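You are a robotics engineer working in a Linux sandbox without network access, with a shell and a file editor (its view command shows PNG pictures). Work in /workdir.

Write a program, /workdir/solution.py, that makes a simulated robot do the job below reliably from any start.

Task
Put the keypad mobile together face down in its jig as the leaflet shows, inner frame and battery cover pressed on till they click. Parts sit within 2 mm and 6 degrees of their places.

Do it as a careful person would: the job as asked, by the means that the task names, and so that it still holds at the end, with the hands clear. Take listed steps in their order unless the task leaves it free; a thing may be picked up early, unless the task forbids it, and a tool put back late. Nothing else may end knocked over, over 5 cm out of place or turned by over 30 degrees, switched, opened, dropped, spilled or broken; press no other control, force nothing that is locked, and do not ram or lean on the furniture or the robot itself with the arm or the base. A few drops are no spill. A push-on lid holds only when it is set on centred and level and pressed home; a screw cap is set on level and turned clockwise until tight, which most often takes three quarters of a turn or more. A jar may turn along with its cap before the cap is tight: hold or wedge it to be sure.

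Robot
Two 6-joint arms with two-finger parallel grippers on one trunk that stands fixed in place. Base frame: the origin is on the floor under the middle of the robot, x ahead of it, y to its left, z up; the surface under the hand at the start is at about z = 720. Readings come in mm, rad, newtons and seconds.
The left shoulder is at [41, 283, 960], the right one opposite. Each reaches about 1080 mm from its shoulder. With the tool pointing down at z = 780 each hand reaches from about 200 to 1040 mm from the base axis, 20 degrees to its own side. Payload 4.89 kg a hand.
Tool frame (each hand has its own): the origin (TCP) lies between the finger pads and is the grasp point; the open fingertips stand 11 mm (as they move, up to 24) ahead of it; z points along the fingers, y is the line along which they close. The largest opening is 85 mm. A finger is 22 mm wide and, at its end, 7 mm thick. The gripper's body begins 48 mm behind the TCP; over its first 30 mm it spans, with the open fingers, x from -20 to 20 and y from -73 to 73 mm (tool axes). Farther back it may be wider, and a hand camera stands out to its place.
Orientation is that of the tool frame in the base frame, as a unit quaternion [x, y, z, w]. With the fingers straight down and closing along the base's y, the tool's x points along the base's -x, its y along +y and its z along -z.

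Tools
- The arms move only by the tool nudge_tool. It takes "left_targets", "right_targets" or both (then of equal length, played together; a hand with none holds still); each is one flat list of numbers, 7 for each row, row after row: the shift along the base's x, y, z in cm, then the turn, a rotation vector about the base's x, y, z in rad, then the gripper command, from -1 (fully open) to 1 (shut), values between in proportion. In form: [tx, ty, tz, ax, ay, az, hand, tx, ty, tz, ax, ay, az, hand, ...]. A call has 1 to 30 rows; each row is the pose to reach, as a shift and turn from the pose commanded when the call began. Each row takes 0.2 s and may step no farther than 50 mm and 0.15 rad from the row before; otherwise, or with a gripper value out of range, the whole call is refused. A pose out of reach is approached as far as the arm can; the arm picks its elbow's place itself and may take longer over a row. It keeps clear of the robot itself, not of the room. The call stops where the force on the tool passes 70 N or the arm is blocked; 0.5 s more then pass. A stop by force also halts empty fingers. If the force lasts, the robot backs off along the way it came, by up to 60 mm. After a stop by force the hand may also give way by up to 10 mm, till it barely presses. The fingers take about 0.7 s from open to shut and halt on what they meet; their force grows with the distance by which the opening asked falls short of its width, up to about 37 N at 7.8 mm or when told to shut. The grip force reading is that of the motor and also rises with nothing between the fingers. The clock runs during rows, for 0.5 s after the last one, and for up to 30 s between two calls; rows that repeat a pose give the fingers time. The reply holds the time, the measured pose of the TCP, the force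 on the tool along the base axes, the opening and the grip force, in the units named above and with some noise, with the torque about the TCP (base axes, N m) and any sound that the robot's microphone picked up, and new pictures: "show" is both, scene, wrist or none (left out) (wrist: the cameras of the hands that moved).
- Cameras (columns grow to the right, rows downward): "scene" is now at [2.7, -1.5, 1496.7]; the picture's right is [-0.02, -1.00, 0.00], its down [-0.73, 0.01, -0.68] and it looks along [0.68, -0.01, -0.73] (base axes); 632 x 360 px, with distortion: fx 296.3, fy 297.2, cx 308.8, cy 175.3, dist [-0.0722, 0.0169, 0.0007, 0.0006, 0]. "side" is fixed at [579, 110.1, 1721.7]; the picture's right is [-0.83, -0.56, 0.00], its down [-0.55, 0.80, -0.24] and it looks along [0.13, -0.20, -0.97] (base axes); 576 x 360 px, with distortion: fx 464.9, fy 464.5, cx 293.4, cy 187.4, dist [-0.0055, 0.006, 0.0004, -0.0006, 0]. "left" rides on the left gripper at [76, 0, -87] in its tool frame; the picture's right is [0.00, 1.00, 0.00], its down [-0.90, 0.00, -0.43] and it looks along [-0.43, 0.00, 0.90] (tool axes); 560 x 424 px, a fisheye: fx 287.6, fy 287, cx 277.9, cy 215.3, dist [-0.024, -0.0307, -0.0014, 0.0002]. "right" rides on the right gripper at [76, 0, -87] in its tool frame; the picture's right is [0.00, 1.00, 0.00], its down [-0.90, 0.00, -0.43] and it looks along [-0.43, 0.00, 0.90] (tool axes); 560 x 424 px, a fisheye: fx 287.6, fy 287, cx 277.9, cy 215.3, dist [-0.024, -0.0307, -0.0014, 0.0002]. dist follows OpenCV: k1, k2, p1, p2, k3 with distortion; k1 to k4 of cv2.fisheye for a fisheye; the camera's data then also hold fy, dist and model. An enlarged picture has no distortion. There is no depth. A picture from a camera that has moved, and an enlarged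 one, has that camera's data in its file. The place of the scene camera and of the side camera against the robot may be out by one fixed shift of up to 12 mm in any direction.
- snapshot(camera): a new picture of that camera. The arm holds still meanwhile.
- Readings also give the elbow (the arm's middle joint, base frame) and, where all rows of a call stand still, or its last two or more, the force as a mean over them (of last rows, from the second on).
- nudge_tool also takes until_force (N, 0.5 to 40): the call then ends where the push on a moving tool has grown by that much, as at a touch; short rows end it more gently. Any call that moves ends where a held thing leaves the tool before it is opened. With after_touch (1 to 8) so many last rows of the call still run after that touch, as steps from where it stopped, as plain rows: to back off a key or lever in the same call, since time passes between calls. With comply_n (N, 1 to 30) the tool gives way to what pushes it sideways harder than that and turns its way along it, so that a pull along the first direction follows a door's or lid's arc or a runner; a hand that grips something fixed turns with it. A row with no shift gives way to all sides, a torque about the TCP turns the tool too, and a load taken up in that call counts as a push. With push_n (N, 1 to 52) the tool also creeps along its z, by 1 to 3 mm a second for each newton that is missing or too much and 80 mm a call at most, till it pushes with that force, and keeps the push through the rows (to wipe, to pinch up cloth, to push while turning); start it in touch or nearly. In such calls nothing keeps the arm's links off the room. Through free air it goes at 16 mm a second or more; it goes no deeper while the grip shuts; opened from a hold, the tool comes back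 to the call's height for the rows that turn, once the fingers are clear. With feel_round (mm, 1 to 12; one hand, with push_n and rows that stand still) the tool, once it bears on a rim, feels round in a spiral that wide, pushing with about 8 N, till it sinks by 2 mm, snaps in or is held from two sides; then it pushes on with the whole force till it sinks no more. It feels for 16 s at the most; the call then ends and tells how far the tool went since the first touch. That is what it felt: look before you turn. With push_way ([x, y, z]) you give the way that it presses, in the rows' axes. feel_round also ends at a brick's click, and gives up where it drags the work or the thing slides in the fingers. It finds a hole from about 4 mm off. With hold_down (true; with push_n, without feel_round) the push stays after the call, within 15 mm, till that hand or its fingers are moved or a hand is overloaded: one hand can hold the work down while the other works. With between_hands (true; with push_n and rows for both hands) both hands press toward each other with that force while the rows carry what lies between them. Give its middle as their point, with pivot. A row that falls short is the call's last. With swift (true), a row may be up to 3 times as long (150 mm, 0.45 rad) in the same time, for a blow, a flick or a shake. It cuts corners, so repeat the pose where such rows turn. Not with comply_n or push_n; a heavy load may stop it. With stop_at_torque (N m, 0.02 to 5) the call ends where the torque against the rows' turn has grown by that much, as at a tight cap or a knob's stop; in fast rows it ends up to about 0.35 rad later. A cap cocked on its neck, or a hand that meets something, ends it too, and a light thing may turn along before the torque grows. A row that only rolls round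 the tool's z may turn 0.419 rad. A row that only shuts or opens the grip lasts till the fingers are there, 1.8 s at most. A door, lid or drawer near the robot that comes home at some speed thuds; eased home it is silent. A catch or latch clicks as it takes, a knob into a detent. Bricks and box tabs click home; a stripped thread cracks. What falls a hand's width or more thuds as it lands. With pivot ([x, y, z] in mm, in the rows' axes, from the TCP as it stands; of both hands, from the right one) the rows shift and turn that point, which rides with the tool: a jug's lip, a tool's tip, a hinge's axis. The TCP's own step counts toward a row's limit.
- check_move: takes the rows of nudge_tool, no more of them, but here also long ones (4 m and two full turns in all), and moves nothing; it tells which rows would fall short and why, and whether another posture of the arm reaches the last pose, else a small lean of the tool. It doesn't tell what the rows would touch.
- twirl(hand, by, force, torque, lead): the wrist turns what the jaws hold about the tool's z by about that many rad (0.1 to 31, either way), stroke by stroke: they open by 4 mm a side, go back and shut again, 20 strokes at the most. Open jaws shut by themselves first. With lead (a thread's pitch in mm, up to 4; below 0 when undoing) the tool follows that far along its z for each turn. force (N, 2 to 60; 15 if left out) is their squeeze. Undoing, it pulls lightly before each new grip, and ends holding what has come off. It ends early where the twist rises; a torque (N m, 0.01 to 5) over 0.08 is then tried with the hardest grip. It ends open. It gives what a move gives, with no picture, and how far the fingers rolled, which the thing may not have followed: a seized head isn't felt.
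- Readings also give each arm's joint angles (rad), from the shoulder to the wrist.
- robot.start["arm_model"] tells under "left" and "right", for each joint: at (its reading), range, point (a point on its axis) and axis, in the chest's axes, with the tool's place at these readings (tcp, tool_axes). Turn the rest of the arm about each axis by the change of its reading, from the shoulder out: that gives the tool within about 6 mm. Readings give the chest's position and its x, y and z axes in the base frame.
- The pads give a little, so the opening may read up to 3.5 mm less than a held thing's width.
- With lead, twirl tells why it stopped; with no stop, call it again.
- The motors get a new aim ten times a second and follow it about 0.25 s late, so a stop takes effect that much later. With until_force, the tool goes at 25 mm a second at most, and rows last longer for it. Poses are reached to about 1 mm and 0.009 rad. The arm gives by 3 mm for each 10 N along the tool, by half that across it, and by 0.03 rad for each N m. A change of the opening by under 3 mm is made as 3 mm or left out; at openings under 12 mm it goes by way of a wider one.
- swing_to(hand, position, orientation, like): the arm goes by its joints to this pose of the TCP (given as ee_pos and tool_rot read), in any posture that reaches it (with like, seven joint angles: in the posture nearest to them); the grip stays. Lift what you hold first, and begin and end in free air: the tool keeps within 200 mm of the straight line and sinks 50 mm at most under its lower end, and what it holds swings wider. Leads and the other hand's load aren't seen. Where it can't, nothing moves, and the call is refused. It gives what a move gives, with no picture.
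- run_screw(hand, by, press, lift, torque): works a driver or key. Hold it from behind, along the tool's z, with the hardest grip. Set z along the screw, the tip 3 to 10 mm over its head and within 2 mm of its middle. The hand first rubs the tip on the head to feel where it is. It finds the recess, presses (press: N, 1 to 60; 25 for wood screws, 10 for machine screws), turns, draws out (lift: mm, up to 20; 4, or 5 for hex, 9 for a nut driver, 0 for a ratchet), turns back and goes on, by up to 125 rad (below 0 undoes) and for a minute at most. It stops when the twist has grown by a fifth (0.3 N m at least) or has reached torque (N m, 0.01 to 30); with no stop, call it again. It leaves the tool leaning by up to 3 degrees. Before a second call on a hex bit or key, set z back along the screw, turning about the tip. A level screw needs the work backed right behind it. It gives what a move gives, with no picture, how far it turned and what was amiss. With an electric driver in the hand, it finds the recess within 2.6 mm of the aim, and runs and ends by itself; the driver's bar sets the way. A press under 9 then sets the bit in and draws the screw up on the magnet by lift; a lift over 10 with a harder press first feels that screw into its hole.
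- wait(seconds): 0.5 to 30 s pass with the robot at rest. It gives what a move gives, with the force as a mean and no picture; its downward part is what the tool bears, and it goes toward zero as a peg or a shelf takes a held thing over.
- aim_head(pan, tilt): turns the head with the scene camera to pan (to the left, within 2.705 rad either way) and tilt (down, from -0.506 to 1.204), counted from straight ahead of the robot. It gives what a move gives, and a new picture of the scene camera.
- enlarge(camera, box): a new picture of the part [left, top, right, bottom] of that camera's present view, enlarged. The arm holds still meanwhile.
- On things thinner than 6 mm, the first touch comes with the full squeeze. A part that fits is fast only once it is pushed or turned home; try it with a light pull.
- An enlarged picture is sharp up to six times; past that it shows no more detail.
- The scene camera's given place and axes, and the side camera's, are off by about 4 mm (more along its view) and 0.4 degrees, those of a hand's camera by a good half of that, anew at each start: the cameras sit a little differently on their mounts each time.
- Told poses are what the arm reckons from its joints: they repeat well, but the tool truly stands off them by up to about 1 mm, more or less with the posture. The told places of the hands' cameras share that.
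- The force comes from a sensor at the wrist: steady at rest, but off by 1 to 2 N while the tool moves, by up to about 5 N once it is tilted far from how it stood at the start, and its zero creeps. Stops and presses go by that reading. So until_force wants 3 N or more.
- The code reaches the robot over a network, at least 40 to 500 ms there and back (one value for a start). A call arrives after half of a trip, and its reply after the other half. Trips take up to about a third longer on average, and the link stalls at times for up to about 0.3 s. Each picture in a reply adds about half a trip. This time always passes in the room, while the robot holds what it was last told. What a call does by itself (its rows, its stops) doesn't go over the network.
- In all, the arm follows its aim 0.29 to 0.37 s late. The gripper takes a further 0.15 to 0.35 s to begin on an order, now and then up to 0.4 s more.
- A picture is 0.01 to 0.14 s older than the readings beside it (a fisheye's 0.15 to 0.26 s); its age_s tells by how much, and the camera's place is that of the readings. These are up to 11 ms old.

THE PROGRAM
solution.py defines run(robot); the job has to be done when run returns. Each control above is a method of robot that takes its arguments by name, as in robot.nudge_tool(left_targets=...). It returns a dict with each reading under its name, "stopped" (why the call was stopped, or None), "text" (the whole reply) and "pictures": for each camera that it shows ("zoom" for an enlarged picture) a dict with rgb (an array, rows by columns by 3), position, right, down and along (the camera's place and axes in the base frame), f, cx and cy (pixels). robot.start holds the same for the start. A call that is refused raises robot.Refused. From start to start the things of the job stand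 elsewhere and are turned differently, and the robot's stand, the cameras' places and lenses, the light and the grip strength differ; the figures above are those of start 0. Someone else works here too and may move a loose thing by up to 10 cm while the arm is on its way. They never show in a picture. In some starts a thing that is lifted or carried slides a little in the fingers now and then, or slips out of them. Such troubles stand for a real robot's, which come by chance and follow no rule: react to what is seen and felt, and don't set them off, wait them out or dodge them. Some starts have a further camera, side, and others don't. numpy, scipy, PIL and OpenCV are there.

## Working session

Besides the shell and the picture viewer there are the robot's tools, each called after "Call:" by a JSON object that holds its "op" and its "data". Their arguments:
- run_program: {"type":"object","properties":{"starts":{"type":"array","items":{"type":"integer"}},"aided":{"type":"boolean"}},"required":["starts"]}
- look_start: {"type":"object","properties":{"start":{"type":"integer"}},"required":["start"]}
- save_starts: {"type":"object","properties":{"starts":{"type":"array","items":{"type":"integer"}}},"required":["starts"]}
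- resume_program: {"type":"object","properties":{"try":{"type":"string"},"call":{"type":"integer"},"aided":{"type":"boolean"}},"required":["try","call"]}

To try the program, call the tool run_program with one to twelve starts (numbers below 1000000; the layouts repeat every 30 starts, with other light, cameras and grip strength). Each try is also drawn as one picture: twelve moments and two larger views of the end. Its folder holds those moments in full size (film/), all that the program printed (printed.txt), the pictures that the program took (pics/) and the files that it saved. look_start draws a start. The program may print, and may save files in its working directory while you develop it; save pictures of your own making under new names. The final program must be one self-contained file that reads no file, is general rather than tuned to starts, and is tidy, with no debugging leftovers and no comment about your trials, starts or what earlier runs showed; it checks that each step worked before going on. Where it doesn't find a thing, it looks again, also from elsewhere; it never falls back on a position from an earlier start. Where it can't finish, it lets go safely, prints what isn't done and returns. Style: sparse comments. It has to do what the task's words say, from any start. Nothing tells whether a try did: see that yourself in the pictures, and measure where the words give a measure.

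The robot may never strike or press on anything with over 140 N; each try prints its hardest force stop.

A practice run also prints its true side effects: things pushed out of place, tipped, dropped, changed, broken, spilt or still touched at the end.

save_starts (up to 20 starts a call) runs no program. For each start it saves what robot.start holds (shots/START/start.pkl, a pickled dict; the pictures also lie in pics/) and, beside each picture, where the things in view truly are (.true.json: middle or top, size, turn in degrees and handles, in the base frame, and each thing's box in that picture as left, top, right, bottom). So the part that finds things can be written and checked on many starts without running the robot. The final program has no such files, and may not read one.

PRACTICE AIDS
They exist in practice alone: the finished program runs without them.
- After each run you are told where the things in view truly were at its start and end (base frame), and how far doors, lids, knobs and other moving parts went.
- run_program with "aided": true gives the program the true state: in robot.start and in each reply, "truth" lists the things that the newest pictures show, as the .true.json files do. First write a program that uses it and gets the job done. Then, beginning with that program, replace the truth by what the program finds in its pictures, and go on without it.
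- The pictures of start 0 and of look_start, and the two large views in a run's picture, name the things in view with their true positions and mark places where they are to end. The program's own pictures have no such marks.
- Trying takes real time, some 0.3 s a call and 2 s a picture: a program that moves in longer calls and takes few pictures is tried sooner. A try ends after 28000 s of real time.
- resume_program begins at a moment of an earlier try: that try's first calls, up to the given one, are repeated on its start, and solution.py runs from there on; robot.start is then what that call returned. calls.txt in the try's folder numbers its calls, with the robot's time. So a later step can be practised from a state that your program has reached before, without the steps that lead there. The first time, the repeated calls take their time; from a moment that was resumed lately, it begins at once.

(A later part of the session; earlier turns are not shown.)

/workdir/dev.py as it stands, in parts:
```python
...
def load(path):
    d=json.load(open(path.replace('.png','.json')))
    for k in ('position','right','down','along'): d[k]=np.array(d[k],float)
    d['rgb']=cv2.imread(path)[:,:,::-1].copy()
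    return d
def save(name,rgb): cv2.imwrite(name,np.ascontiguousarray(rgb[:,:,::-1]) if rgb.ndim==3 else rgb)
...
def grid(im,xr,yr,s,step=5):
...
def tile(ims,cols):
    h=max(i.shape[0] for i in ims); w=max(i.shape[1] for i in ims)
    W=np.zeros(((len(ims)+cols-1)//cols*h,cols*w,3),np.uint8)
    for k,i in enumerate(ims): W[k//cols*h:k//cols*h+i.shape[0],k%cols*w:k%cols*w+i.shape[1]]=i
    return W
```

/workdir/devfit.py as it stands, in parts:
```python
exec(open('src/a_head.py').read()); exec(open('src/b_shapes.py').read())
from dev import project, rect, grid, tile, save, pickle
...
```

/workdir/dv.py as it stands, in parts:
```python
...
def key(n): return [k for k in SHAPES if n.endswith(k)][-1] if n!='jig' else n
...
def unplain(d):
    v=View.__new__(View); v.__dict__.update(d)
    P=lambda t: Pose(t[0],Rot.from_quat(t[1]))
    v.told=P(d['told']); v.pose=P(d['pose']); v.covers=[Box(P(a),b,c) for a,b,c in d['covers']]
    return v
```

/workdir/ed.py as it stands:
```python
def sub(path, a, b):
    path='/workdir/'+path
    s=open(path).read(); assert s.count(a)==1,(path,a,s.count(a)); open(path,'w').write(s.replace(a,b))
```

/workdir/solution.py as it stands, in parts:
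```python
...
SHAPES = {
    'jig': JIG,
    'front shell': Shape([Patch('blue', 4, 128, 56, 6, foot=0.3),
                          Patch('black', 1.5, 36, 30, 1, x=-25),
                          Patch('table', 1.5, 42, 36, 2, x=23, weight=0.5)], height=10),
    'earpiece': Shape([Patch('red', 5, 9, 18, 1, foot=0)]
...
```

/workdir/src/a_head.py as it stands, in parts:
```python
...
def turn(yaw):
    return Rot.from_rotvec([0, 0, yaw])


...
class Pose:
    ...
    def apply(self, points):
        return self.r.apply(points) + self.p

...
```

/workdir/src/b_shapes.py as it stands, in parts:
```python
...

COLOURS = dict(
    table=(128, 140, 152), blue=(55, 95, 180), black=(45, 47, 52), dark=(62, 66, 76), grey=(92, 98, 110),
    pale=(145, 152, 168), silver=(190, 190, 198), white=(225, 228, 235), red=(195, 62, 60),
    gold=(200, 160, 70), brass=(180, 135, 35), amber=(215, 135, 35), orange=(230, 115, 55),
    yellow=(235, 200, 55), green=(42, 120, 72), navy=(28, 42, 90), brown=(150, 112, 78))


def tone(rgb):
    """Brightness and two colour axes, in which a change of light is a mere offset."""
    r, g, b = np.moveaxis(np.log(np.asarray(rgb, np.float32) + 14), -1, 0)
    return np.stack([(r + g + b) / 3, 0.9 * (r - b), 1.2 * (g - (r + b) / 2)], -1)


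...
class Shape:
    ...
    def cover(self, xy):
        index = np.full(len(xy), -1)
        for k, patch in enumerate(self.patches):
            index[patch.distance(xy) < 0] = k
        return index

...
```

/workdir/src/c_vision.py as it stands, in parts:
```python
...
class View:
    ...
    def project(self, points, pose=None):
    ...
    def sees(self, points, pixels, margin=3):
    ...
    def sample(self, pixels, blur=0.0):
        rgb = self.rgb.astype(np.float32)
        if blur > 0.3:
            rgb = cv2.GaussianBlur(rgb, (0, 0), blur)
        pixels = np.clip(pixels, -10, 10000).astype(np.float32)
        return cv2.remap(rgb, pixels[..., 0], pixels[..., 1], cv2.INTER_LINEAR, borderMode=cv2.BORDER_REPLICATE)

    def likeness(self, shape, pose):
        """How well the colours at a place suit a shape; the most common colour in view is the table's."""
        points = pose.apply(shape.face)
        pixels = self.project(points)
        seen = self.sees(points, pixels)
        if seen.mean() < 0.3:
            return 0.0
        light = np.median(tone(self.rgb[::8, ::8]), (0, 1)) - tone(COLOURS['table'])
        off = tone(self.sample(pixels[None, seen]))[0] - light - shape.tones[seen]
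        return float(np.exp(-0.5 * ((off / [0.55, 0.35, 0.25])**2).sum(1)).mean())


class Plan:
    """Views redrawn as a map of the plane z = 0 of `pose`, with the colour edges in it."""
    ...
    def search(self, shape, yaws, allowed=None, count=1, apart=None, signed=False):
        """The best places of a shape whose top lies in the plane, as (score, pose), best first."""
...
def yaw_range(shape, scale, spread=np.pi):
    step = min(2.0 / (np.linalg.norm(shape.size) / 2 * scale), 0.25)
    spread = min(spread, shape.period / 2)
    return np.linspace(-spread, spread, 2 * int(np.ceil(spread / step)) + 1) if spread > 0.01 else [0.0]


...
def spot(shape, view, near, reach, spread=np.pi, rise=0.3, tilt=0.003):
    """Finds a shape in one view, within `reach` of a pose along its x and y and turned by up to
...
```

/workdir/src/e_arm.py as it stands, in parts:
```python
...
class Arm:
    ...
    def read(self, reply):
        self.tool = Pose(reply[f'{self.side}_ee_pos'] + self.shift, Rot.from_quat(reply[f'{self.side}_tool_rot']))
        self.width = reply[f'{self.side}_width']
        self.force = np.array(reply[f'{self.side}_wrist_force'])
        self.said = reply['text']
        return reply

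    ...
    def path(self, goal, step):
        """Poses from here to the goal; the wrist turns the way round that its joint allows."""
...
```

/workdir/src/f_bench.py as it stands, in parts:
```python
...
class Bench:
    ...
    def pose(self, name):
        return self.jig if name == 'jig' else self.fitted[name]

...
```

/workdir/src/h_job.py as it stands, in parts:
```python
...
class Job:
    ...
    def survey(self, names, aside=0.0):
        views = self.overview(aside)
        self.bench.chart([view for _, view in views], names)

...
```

View /workdir/start0/pics/000_scene.png

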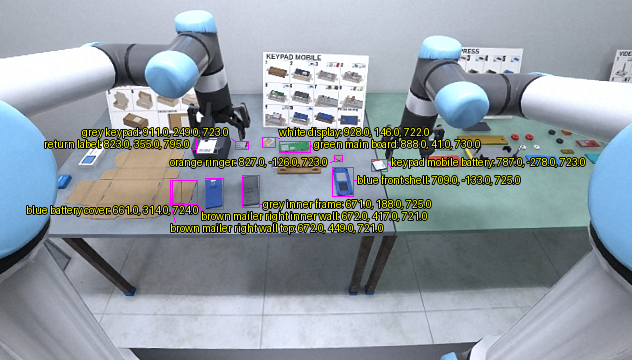

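```bash
cd /workdir && cat > tmp/v1.py <<'E'
import sys; sys.path.insert(0,'/workdir')
from dv import *
ims=[]
for s in (2,4,9,13,14):
    d=pickle.load(open(f'runs/009_start{s}/survey.pkl','rb'))
    V=[unplain(v) for v in d['survey']]
    p=Plan(V,Pose([770,0,722],turn(-np.pi/2)),[560,400],0.55)
    ims.append(p.rgb[::-1].astype(np.uint8).copy())
    print(s,len(V),[v.rgb.shape for v in V],[np.median(v.rgb[::8,::8],(0,1)) for v in V])
save('tmp/show.png',tile(ims,3))
E
python tmp/v1.py; cat dev.py | head -40; cat runs/018*/notes.txt | tail -70
```

```text
2 4 [(560, 560, 3), (560, 560, 3), (560, 560, 3), (560, 560, 3)] [array([160., 173., 175.]), array([142., 155., 159.]), array([169., 183., 178.]), array([141., 163., 154.])]
4 4 [(560, 560, 3), (560, 560, 3), (560, 560, 3), (560, 560, 3)] [array([154., 163., 174.]), array([136., 146., 158.]), array([157., 170., 179.]), array([136., 158., 156.])]
9 4 [(560, 560, 3), (560, 560, 3), (560, 560, 3), (560, 560, 3)] [array([173., 172., 173.]), array([152., 149., 146.]), array([186., 192., 184.]), array([171., 173., 166.])]
13 4 [(560, 560, 3), (560, 560, 3), (560, 560, 3), (560, 560, 3)] [array([177., 184., 194.]), array([166., 178., 191.]), array([194., 211., 214.]), array([170., 194., 189.])]
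14 4 [(560, 560, 3), (560, 560, 3), (560, 560, 3), (560, 560, 3)] [array([138., 151., 163.]), array([139., 146., 154.]), array([140., 162., 157.]), array([140., 165., 158.])]
import json, numpy as np, cv2
from lib0 import *
def load(path):
    d=json.load(open(path.replace('.png','.json')))
    for k in ('position','right','down','along'): d[k]=np.array(d[k],float)
    d['rgb']=cv2.imread(path)[:,:,::-1].copy()
    return d
def save(name,rgb): cv2.imwrite(name,np.ascontiguousarray(rgb[:,:,::-1]) if rgb.ndim==3 else rgb)
def rect(pic, pose, z, xr, yr, s):
    """picture rectified on the plane z, x to the right, y up"""
    xs=np.arange(xr[0],xr[1],1/s); ys=np.arange(yr[1],yr[0],-1/s)
    X,Y=np.meshgrid(xs,ys); c,sn=np.cos(pose[2]),np.sin(pose[2])
    P=np.stack([pose[0]+c*X-sn*Y,pose[1]+sn*X+c*Y,np.full(X.shape,z)],-1).reshape(-1,3)
    u=project(pic,P).reshape(X.shape+(2,)).astype(np.float32)
    return cv2.remap(pic['rgb'],u[...,0],u[...,1],cv2.INTER_CUBIC)
def grid(im,xr,yr,s,step=5):
    im=im.copy()
    for x in range(int(np.ceil(xr[0]/step)*step),int(xr[1])+1,step):
        c=int(round((x-xr[0])*s)); cv2.line(im,(c,0),(c,8),(255,255,0),1); cv2.putText(im,str(x),(c-8,20),0,0.35,(255,255,0))
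        for y in range(int(np.ceil(yr[0]/step)*step),int(yr[1])+1,step):
            r=int(round((yr[1]-y)*s)); cv2.circle(im,(c,r),1,(255,0,0),-1)
    for y in range(int(np.ceil(yr[0]/step)*step),int(yr[1])+1,step):
        r=int(round((yr[1]-y)*s)); cv2.putText(im,str(y),(2,r+4),0,0.35,(255,255,0))
    return im
def tile(ims,cols):
    h=max(i.shape[0] for i in ims); w=max(i.shape[1] for i in ims)
    W=np.zeros(((len(ims)+cols-1)//cols*h,cols*w,3),np.uint8)
    for k,i in enumerate(ims): W[k//cols*h:k//cols*h+i.shape[0],k%cols*w:k%cols*w+i.shape[1]]=i
    return W
[235] touch 9.66
[236]   SOUND heard: snap
[236] press 8.25 [-5.   3.6 32.5] ['time_s: 397.1', 'head pan, tilt: [-0.017, 0.82]', 'heard: snap']
[241] touch 8.56
[242] press 7.95 [-6.9  4.2 34.1] ['time_s: 408.6', 'head pan, tilt: [-0.017, 0.82]']
[247] touch 6.26
[248] press 5.56 [-5.8  4.7 31. ] ['time_s: 420.7', 'head pan, tilt: [-0.017, 0.82]']
[249] == camera
[249] plan camera right True 0 0.00 0.00 0.00
[254]   spot#0 pick camera [ 939.5  -180.59  719.97] y-3.1 t0.0 d [ 0.34  0.97 -0.03] m 0.87
[258] gripped 12.00 h 1.11 floor 719.87
[259]   spot#1 pick camera [ 939.44 -180.15  719.87] y-2.6 t0.0 d [-0.06  0.44  0.  ] m 0.94
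[263]   spot#2 sight inner frame [790.25  18.74 741.79] y-89.9 t0.0 d [-0.32 -1.09  0.35] m 1.00
[264]   spot#3 place camera [790.4   60.5  768.18] y85.9 t0.7 d [-0.02  0.02  0.01] m 0.85
[264] held [ 0.41  0.18 26.13] y-179.9 t179.8 -> [ 0.39  0.19 26.12] y-175.3 t179.8
[267] proud camera 0.95 [-0.23 -0.12  0.95] [ 0.1 -0.3  1. ] 0.03
[271]   spot#4 sight inner frame [790.46  18.79 742.32] y-90.0 t0.0 d [-0.11 -1.03  0.88] m 1.00
[271]   spot#5 place camera [790.68  59.07 749.16] y90.6 t0.3 d [0.23 0.28 0.03] m 0.98
[271] sits [ 0.28 -0.23  0.03] y0.6 t0.3
[271] == vibration motor
[271] plan vibration motor right True 0 -6.00 0.00 0.00
[275]   spot#6 pick vibration motor [937.08 -72.54 720.  ] y0.0 t0.0 d [ 1.91  1.01 -0.  ] m 1.00
[280] gripped 12.70 h 1.21 floor 719.79
[281]   spot#7 pick vibration motor [937.33 -72.64 719.79] y0.0 t0.0 d [ 0.25 -0.1  -0.  ] m 1.00
[285]   spot#8 sight inner frame [790.82  20.31 741.65] y-90.0 t0.0 d [0.26 0.49 0.21] m 0.61
[286]   spot#9 place vibration motor [791.2   23.29 768.15] y-89.6 t0.5 d [ 0.02 -0.03 -0.05] m 1.00
[286] held [-0.07  0.16 27.37] y-179.6 t174.0 -> [-0.09  0.18 27.42] y-179.6 t174.0
[290] proud vibration motor 1.19 [-0.15 -0.65  1.19] [-0.3 -0.6  1.7] 0.06
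[294]   spot#10 sight inner frame [790.84  19.38 742.5 ] y-89.9 t0.0 d [ 0.28 -0.45  1.06] m 0.94
[294]   spot#11 place vibration motor [790.94  23.08 749.3 ] y-89.9 t0.1 d [0.1  0.2  0.01] m 0.52
[294] sits [-0.2   0.11  0.01] y0.0 t0.1
[294] == torch lamp
[294] plan torch lamp right True 2 0.00 0.00 0.00
[299]   spot#12 pick torch lamp [ 612.22 -189.94  720.02] y-50.7 t0.0 d [0.05 0.61 0.02] m 1.00
[303] gripped 19.90 h 1.45 floor 719.73
[304]   spot#13 pick torch lamp [ 612.1  -190.05  719.73] y-50.6 t0.0 d [-0.11 -0.12  0.  ] m 0.81
[308]   spot#14 sight inner frame [790.59  18.58 741.78] y-89.9 t0.0 d [ 0.02 -1.25  0.34] m 0.98
[309]   spot#15 place torch lamp [790.22  89.15 768.26] y-89.4 t0.3 d [ 0.   -0.01  0.03] m 0.79
[309] held [ 0.17  0.24 26.37] y0.3 t179.7 -> [ 0.17  0.24 26.34] y0.3 t179.7
[313] proud torch lamp 1.34 [-0.08 -0.33  1.34] [ 0.1 -0.1  1.3] 0.03
[317]   spot#16 sight inner frame [790.78  18.79 742.38] y-90.0 t0.0 d [ 0.21 -1.04  0.95] m 1.00
[317]   spot#17 place torch lamp [790.61  72.92 749.3 ] y-89.2 t0.1 d [-0.2  -0.36  0.06] m 0.59
[317] sits [ 0.36 -0.2   0.06] y0.8 t0.1
[317] == ringer
[317] plan ringer right True 2 0.00 0.00 0.00
[321]   spot#18 pick ringer [ 827.36 -126.89  720.2 ] y-46.9 t0.0 d [0.27 1.35 0.2 ] m 1.00
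[325] gripped 30.00 h 1.62 floor 719.91
[326]   spot#19 pick ringer [ 827.35 -126.5   719.91] y-46.9 t0.0 d [-0.02  0.39 -0.  ] m 1.00
[330]   spot#20 sight inner frame [790.06  18.63 741.76] y-90.0 t0.0 d [-0.51 -1.2   0.32] m 0.99
[331]   spot#21 place ringer [792.39  42.35 768.69] y-89.4 t0.6 d [ 2.26  0.12 -0.02] m 0.84
[331] held [-0.35  0.12 25.89] y0.2 t179.5 -> [-0.43 -2.14 25.88] y0.2 t179.4
[334] proud ringer 0.73 [-0.17  0.04  0.73] [-0.4 -0.2  0.9] 2.26
[338]   spot#22 sight inner frame [790.45  18.82 742.38] y-90.0 t0.0 d [-0.12 -1.01  0.95] m 1.00
[338]   spot#23 place ringer [787.62  40.87 749.43] y-89.5 t0.7 d [-2.83  0.06  0.23] m 0.91
[338] sits [-0.06 -2.83  0.23] y0.5 t0.6
[338] == battery
[338] plan battery right True 0 0.00 0.00 0.00
[342]   spot#24 pick battery [ 787.39 -277.82  720.23] y11.8 t0.1 d [ 1.84 -0.35  0.23] m 0.96
[346] gripped 44.10 h 1.74 floor 719.99
[347]   spot#25 pick battery [ 786.87 -277.19  720.  ] y12.4 t0.0 d [-0.52  0.63  0.01] m 0.94
[351]   spot#26 sight inner frame [790.57  19.52 741.11] y-90.0 t0.0 d [ 0.   -0.3  -0.32] m 0.98
[352]   spot#27 place battery [790.58 -11.32 768.78] y-89.8 t0.3 d [-0.03  0.18  0.28] m 0.98
[352] held [ 0.34  0.31 24.31] y179.8 t179.6 -> [ 0.52  0.28 24.03] y179.9 t179.4
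[355] proud battery 0.58 [-0.17 -0.04  0.58] [-0.2 -0.4  0.9] 0.33
[359]   spot#28 sight inner frame [790.32  19.25 741.98] y-90.1 t0.0 d [-0.25 -0.58  0.54] m 0.99
[359]   spot#29 place battery [790.12 -12.21 749.57] y-89.7 t0.1 d [-0.14  0.54  0.78] m 0.96
[359] sits [-0.54 -0.14  0.78] y0.4 t0.1
```

View /workdir/tmp/show.png

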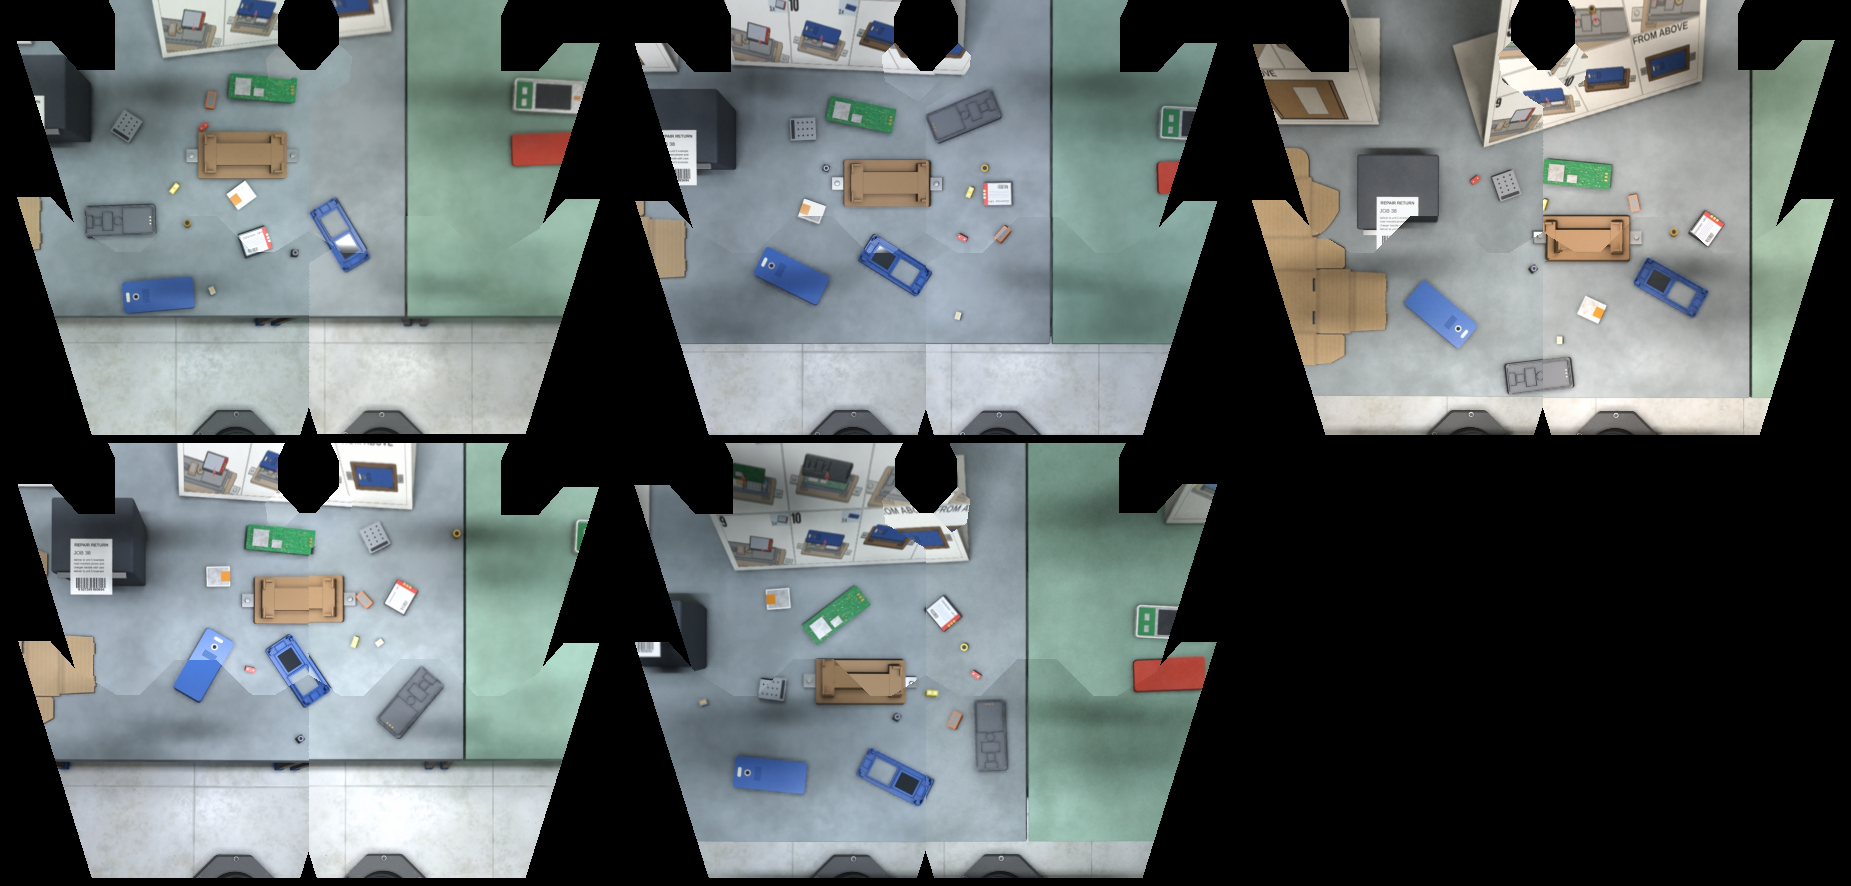

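```bash
cd /workdir && python - <<'E'
from ed import sub
sub('src/c_vision.py','''        """How well the colours at a place suit a shape; the most common colour in view is the table's."""
        points = pose.apply(shape.face)
        pixels = self.project(points)
        seen = self.sees(points, pixels)
        if seen.mean() < 0.3:
            return 0.0
        light = np.median(tone(self.rgb[::8, ::8]), (0, 1)) - tone(COLOURS['table'])
        off = tone(self.sample(pixels[None, seen]))[0] - light - shape.tones[seen]
        return float(np.exp(-0.5 * ((off / [0.55, 0.35, 0.25])**2).sum(1)).mean())
''','''        """How well the colours at a place suit a shape, in the light that the table round it shows."""
        face, seen = self.tones(pose.apply(shape.face))
        ring, clear = self.tones(pose.apply((shape.points + 10 * shape.normals)[shape.outer]))
        if seen.mean() < 0.3 or not clear.any():
            return 0.0
        off = (face - shape.tones)[seen] - np.median(ring[clear], 0) + tone(COLOURS['table'])
        return float(np.exp(-0.5 * ((off / [0.45, 0.3, 0.2])**2).sum(1)).mean())
''')
sub('src/c_vision.py','''    def likeness(self''','''    def tones(self, points):
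        pixels = self.project(points)
        return tone(self.sample(pixels[None]))[0], self.sees(points, pixels)

    def likeness(self''')
E
cat > tmp/s3.py <<'E'
import sys; sys.path.insert(0,'/workdir')
from dv import *
np.set_printoptions(precision=2,suppress=True,linewidth=200)
from collections import defaultdict
offs=defaultdict(list)
def acc(n,v,b):
    sh=SHAPES[n]
    face,seen=v.tones(b.apply(sh.face)); ring,clear=v.tones(b.apply((sh.points+10*sh.normals)[sh.outer]))
    if seen.mean()<0.7: return
    t=face-np.median(ring[clear],0)+tone(COLOURS['table'])
    ks=sh.cover(sh.face[:,:2])
    for c in set(sh.patches[k].colour for k in ks):
        m=np.array([sh.patches[k].colour==c for k in ks])&seen
        if m.any(): offs[c,n].append(np.median(t[m],0))
for s in (2,4,9,13,14):
    d=pickle.load(open(f'runs/009_start{s}/survey.pkl','rb'))
    V=[unplain(v) for v in d['survey']]
    T={key(t['name']):t for t in d['truth'] if 'size' in t and 'label' not in t['name']}
    for n,sh in SHAPES.items():
        if n=='jig': continue
        c=np.array(T[n]['centre'],float); c[2]=728 if 'board' in n else 720
        for v in V:
            if v.sees(c[None],v.project(c[None]),30).all():
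                b,m=spot(sh,v,Pose(c),8)
                if m>0.5: acc(n,v,b)
                else: print('weak',s,n,m)
def inv(t):
    r_b=t[1]/0.9; g_=t[2]/1.2
    mid=t[0]-g_/3
    return np.rint(np.exp([mid+r_b/2,mid+g_,mid-r_b/2])-14).astype(int)
for k in sorted(offs): print(k,len(offs[k]),inv(np.median(offs[k],0)),COLOURS[k[0]],np.std(offs[k],0))
E
python tmp/s3.py
```

```text
('amber', 'display') 7 [204 139  58] (215, 135, 35) [0.11 0.21 0.1 ]
('black', 'camera') 9 [60 64 71] (45, 47, 52) [0.12 0.01 0.01]
('black', 'front shell') 10 [44 50 57] (45, 47, 52) [0.33 0.04 0.  ]
('black', 'vibration motor') 9 [61 56 46] (45, 47, 52) [0.17 0.14 0.05]
('blue', 'battery cover') 6 [ 71 105 179] (55, 95, 180) [0.11 0.15 0.02]
('blue', 'front shell') 10 [ 56  86 152] (55, 95, 180) [0.1  0.12 0.01]
('brass', 'vibration motor') 9 [169 154 106] (180, 135, 35) [0.23 0.23 0.1 ]
('dark', 'keypad') 7 [62 66 74] (62, 66, 76) [0.1  0.01 0.  ]
('gold', 'charging socket') 6 [181 175 137] (200, 160, 70) [0.04 0.11 0.02]
('gold', 'earpiece') 10 [219 137 106] (200, 160, 70) [0.19 0.29 0.09]
('gold', 'inner frame') 5 [140 135 126] (200, 160, 70) [0.21 0.04 0.02]
('gold', 'main board') 6 [134 142  90] (200, 160, 70) [0.13 0.06 0.03]
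('green', 'main board') 6 [ 52 125  84] (42, 120, 72) [0.02 0.03 0.05]
('grey', 'inner frame') 6 [ 97 105 118] (92, 98, 110) [0.04 0.01 0.  ]
('navy', 'camera') 9 [43 51 83] (28, 42, 90) [0.14 0.14 0.03]
('orange', 'ringer') 8 [171 125 102] (230, 115, 55) [0.04 0.08 0.02]
('pale', 'keypad') 7 [150 158 173] (145, 152, 168) [0.02 0.   0.  ]
('pale', 'ringer') 8 [132 135 142] (145, 152, 168) [0.03 0.01 0.  ]
('red', 'battery') 8 [191  77  74] (195, 62, 60) [0.08 0.13 0.05]
('red', 'earpiece') 10 [174  76  69] (195, 62, 60) [0.13 0.17 0.06]
('silver', 'battery cover') 6 [174 184 208] (190, 190, 198) [0.05 0.06 0.02]
('silver', 'camera') 9 [142 146 161] (190, 190, 198) [0.14 0.03 0.01]
('silver', 'charging socket') 6 [170 172 175] (190, 190, 198) [0.08 0.04 0.01]
('silver', 'display') 7 [175 180 189] (190, 190, 198) [0.1  0.02 0.01]
('silver', 'main board') 6 [160 166 174] (190, 190, 198) [0.09 0.01 0.  ]
('table', 'front shell') 10 [127 139 152] (128, 140, 152) [0.03 0.01 0.  ]
('white', 'battery') 8 [196 203 215] (225, 228, 235) [0.02 0.04 0.01]
('white', 'battery cover') 6 [214 217 216] (225, 228, 235) [0.07 0.05 0.02]
('white', 'torch lamp') 11 [212 214 194] (225, 228, 235) [0.08 0.08 0.03]
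('yellow', 'torch lamp') 11 [195 191 112] (235, 200, 55) [0.04 0.09 0.04]
```

```bash
cd /workdir && python - <<'E'
import re
s=open('src/b_shapes.py').read()
a=s.index('COLOURS = dict('); b=s.index('def tone')
s=s[:a]+'''COLOURS = dict(
    table=(128, 140, 152), blue=(62, 95, 168), black=(48, 51, 56), dark=(62, 66, 74), grey=(96, 104, 116),
    pale=(143, 149, 162), silver=(172, 175, 183), white=(210, 214, 218), red=(182, 74, 70),
    gold=(190, 172, 115), brass=(170, 148, 85), amber=(205, 138, 55), orange=(182, 123, 92),
    yellow=(203, 193, 100), green=(50, 124, 80), navy=(38, 48, 86), brown=(150, 112, 78))


'''+s[b:]
open('src/b_shapes.py','w').write(s)
E
cat > tmp/s2.py <<'E'
import sys; sys.path.insert(0,'/workdir')
from dv import *
np.set_printoptions(precision=2,suppress=True,linewidth=200)
from collections import defaultdict
R=defaultdict(list)
for s in (2,4,9,13,14):
    d=pickle.load(open(f'runs/009_start{s}/survey.pkl','rb'))
    V=[unplain(v) for v in d['survey']]
    T={key(t['name']):t for t in d['truth'] if 'size' in t and 'label' not in t['name']}
    plans={}
    for n,sh in SHAPES.items():
        if n=='jig': continue
        sc=1.0 if sh.size.max()<25 else 0.65 if sh.size.max()<60 else 0.6
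        z=729.6 if 'board' in n else 720+sh.top
        plan=Plan(V,Pose([745,0,z]),[300,440],sc)
        r=plan.search(sh,yaw_range(sh,sc),count=5,signed=True)
        c=np.array(T[n]['centre'])
        r=[(a,max(v.likeness(sh,b) for v in V),np.linalg.norm((b.p-c)[:2])) for a,b in r]
        good=[x for x in r if x[2]<7]; bad=[x for x in r if x[2]>=7]
        R[n].append('%s|%.2f,%.2f(%3d)'%('%.2f,%.2f'%good[0][:2] if good else '----',*max(bad,key=lambda b:b[0]*(0.4+1.2*b[1]))))
for n in R: print('%-16s'%n,'  '.join(R[n]))
E
time python tmp/s2.py
```

```text
front shell      0.80,0.89|0.62,0.61(350)  0.90,0.89|0.63,0.62(190)  0.96,0.94|0.58,0.55(421)  0.81,0.85|0.55,0.58(170)  0.90,0.87|0.56,0.58(225)
earpiece         0.85,0.84|0.52,0.54(220)  0.76,0.82|0.53,0.47( 78)  0.87,0.74|0.56,0.50(434)  0.78,0.70|0.49,0.56(314)  0.73,0.70|0.54,0.57( 96)
charging socket  0.87,0.92|0.51,0.54(153)  0.88,0.94|0.50,0.60(365)  0.83,0.86|0.50,0.65(481)  0.79,0.85|0.47,0.72(291)  0.76,0.91|0.50,0.69(441)
display          0.77,0.94|0.47,0.80( 26)  0.78,0.94|0.45,0.85( 23)  0.77,0.96|0.48,0.86( 24)  0.81,0.95|0.50,0.87( 25)  0.83,0.91|0.51,0.83( 26)
keypad           0.83,0.99|0.43,0.69(312)  0.76,0.96|0.46,0.66(373)  0.78,0.97|0.44,0.76(371)  0.83,0.99|0.43,0.81(118)  0.71,0.96|0.47,0.67(341)
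main board       0.89,0.87|0.43,0.62( 37)  0.90,0.83|0.40,0.61( 40)  0.91,0.85|0.39,0.60( 36)  0.85,0.87|0.40,0.65( 39)  0.90,0.81|0.40,0.72( 38)
inner frame      0.58,0.95|0.42,0.53(403)  0.57,0.96|0.42,0.53(306)  0.58,0.97|0.50,0.40(372)  0.60,0.96|0.40,0.48(213)  ----|0.61,0.96(  8)
camera           0.60,0.78|0.31,0.44( 88)  0.66,0.83|0.30,0.46(250)  0.68,0.83|0.44,0.52(351)  0.62,0.87|0.41,0.49(458)  0.61,0.63|0.39,0.54(399)
vibration motor  0.78,0.67|0.62,0.26(163)  0.90,0.83|0.68,0.40(428)  0.75,0.68|0.68,0.36(429)  0.72,0.66|0.80,0.54(481)  0.79,0.70|0.65,0.27(452)
torch lamp       0.86,0.86|0.44,0.54(  9)  0.81,0.83|0.42,0.52( 11)  0.66,0.61|0.36,0.28(280)  0.78,0.57|0.39,0.38( 10)  0.39,0.53|0.75,0.72(  7)
ringer           0.65,0.89|0.22,0.76( 10)  0.66,0.93|0.22,0.78(188)  0.69,0.90|0.24,0.80( 12)  0.74,0.94|0.26,0.68( 47)  0.66,0.94|0.26,0.63(400)
battery          0.54,0.90|0.48,0.58(316)  0.63,0.88|0.43,0.71(342)  0.65,0.88|0.50,0.65(371)  0.66,0.91|0.38,0.69(329)  0.63,0.93|0.44,0.62(344)
battery cover    0.93,0.96|0.66,0.57(349)  0.93,0.97|0.65,0.54(188)  0.89,0.90|0.73,0.59(425)  0.84,0.92|0.62,0.49(168)  0.92,0.92|0.67,0.56(222)
real	4m4.110s
user	4m23.695s
sys	0m0.836s
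```

```bash
cd /workdir && cat > tmp/v2.py <<'E'
import sys; sys.path.insert(0,'/workdir')
from dv import *
L=pickle.load(open('runs/016_start0/log.pkl','rb'))['log']
P=lambda t: Pose(t[0],Rot.from_quat(t[1]))
ims=[]
jig=Pose([790.3,19.6,720],turn(-np.pi/2))
for i,z in ((1,20.5),(13,20.5),(39,22)):
    v=unplain(L[i]['view'])
    if i==1: jig1=P(L[i]['pose']); pz=jig1@Pose([0,0,z])
    else: pz=jig@Pose([0,0,z])
    v.covers=[]
    p=Plan([v],pz,[100,50],4.5)
    ims.append(grid(p.rgb[::-1].astype(np.uint8).copy(),(-100,100),(-50,50),4.5,10))
save('tmp/show.png',tile(ims,2))
E
python tmp/v2.py
```

```text
(no output)
```

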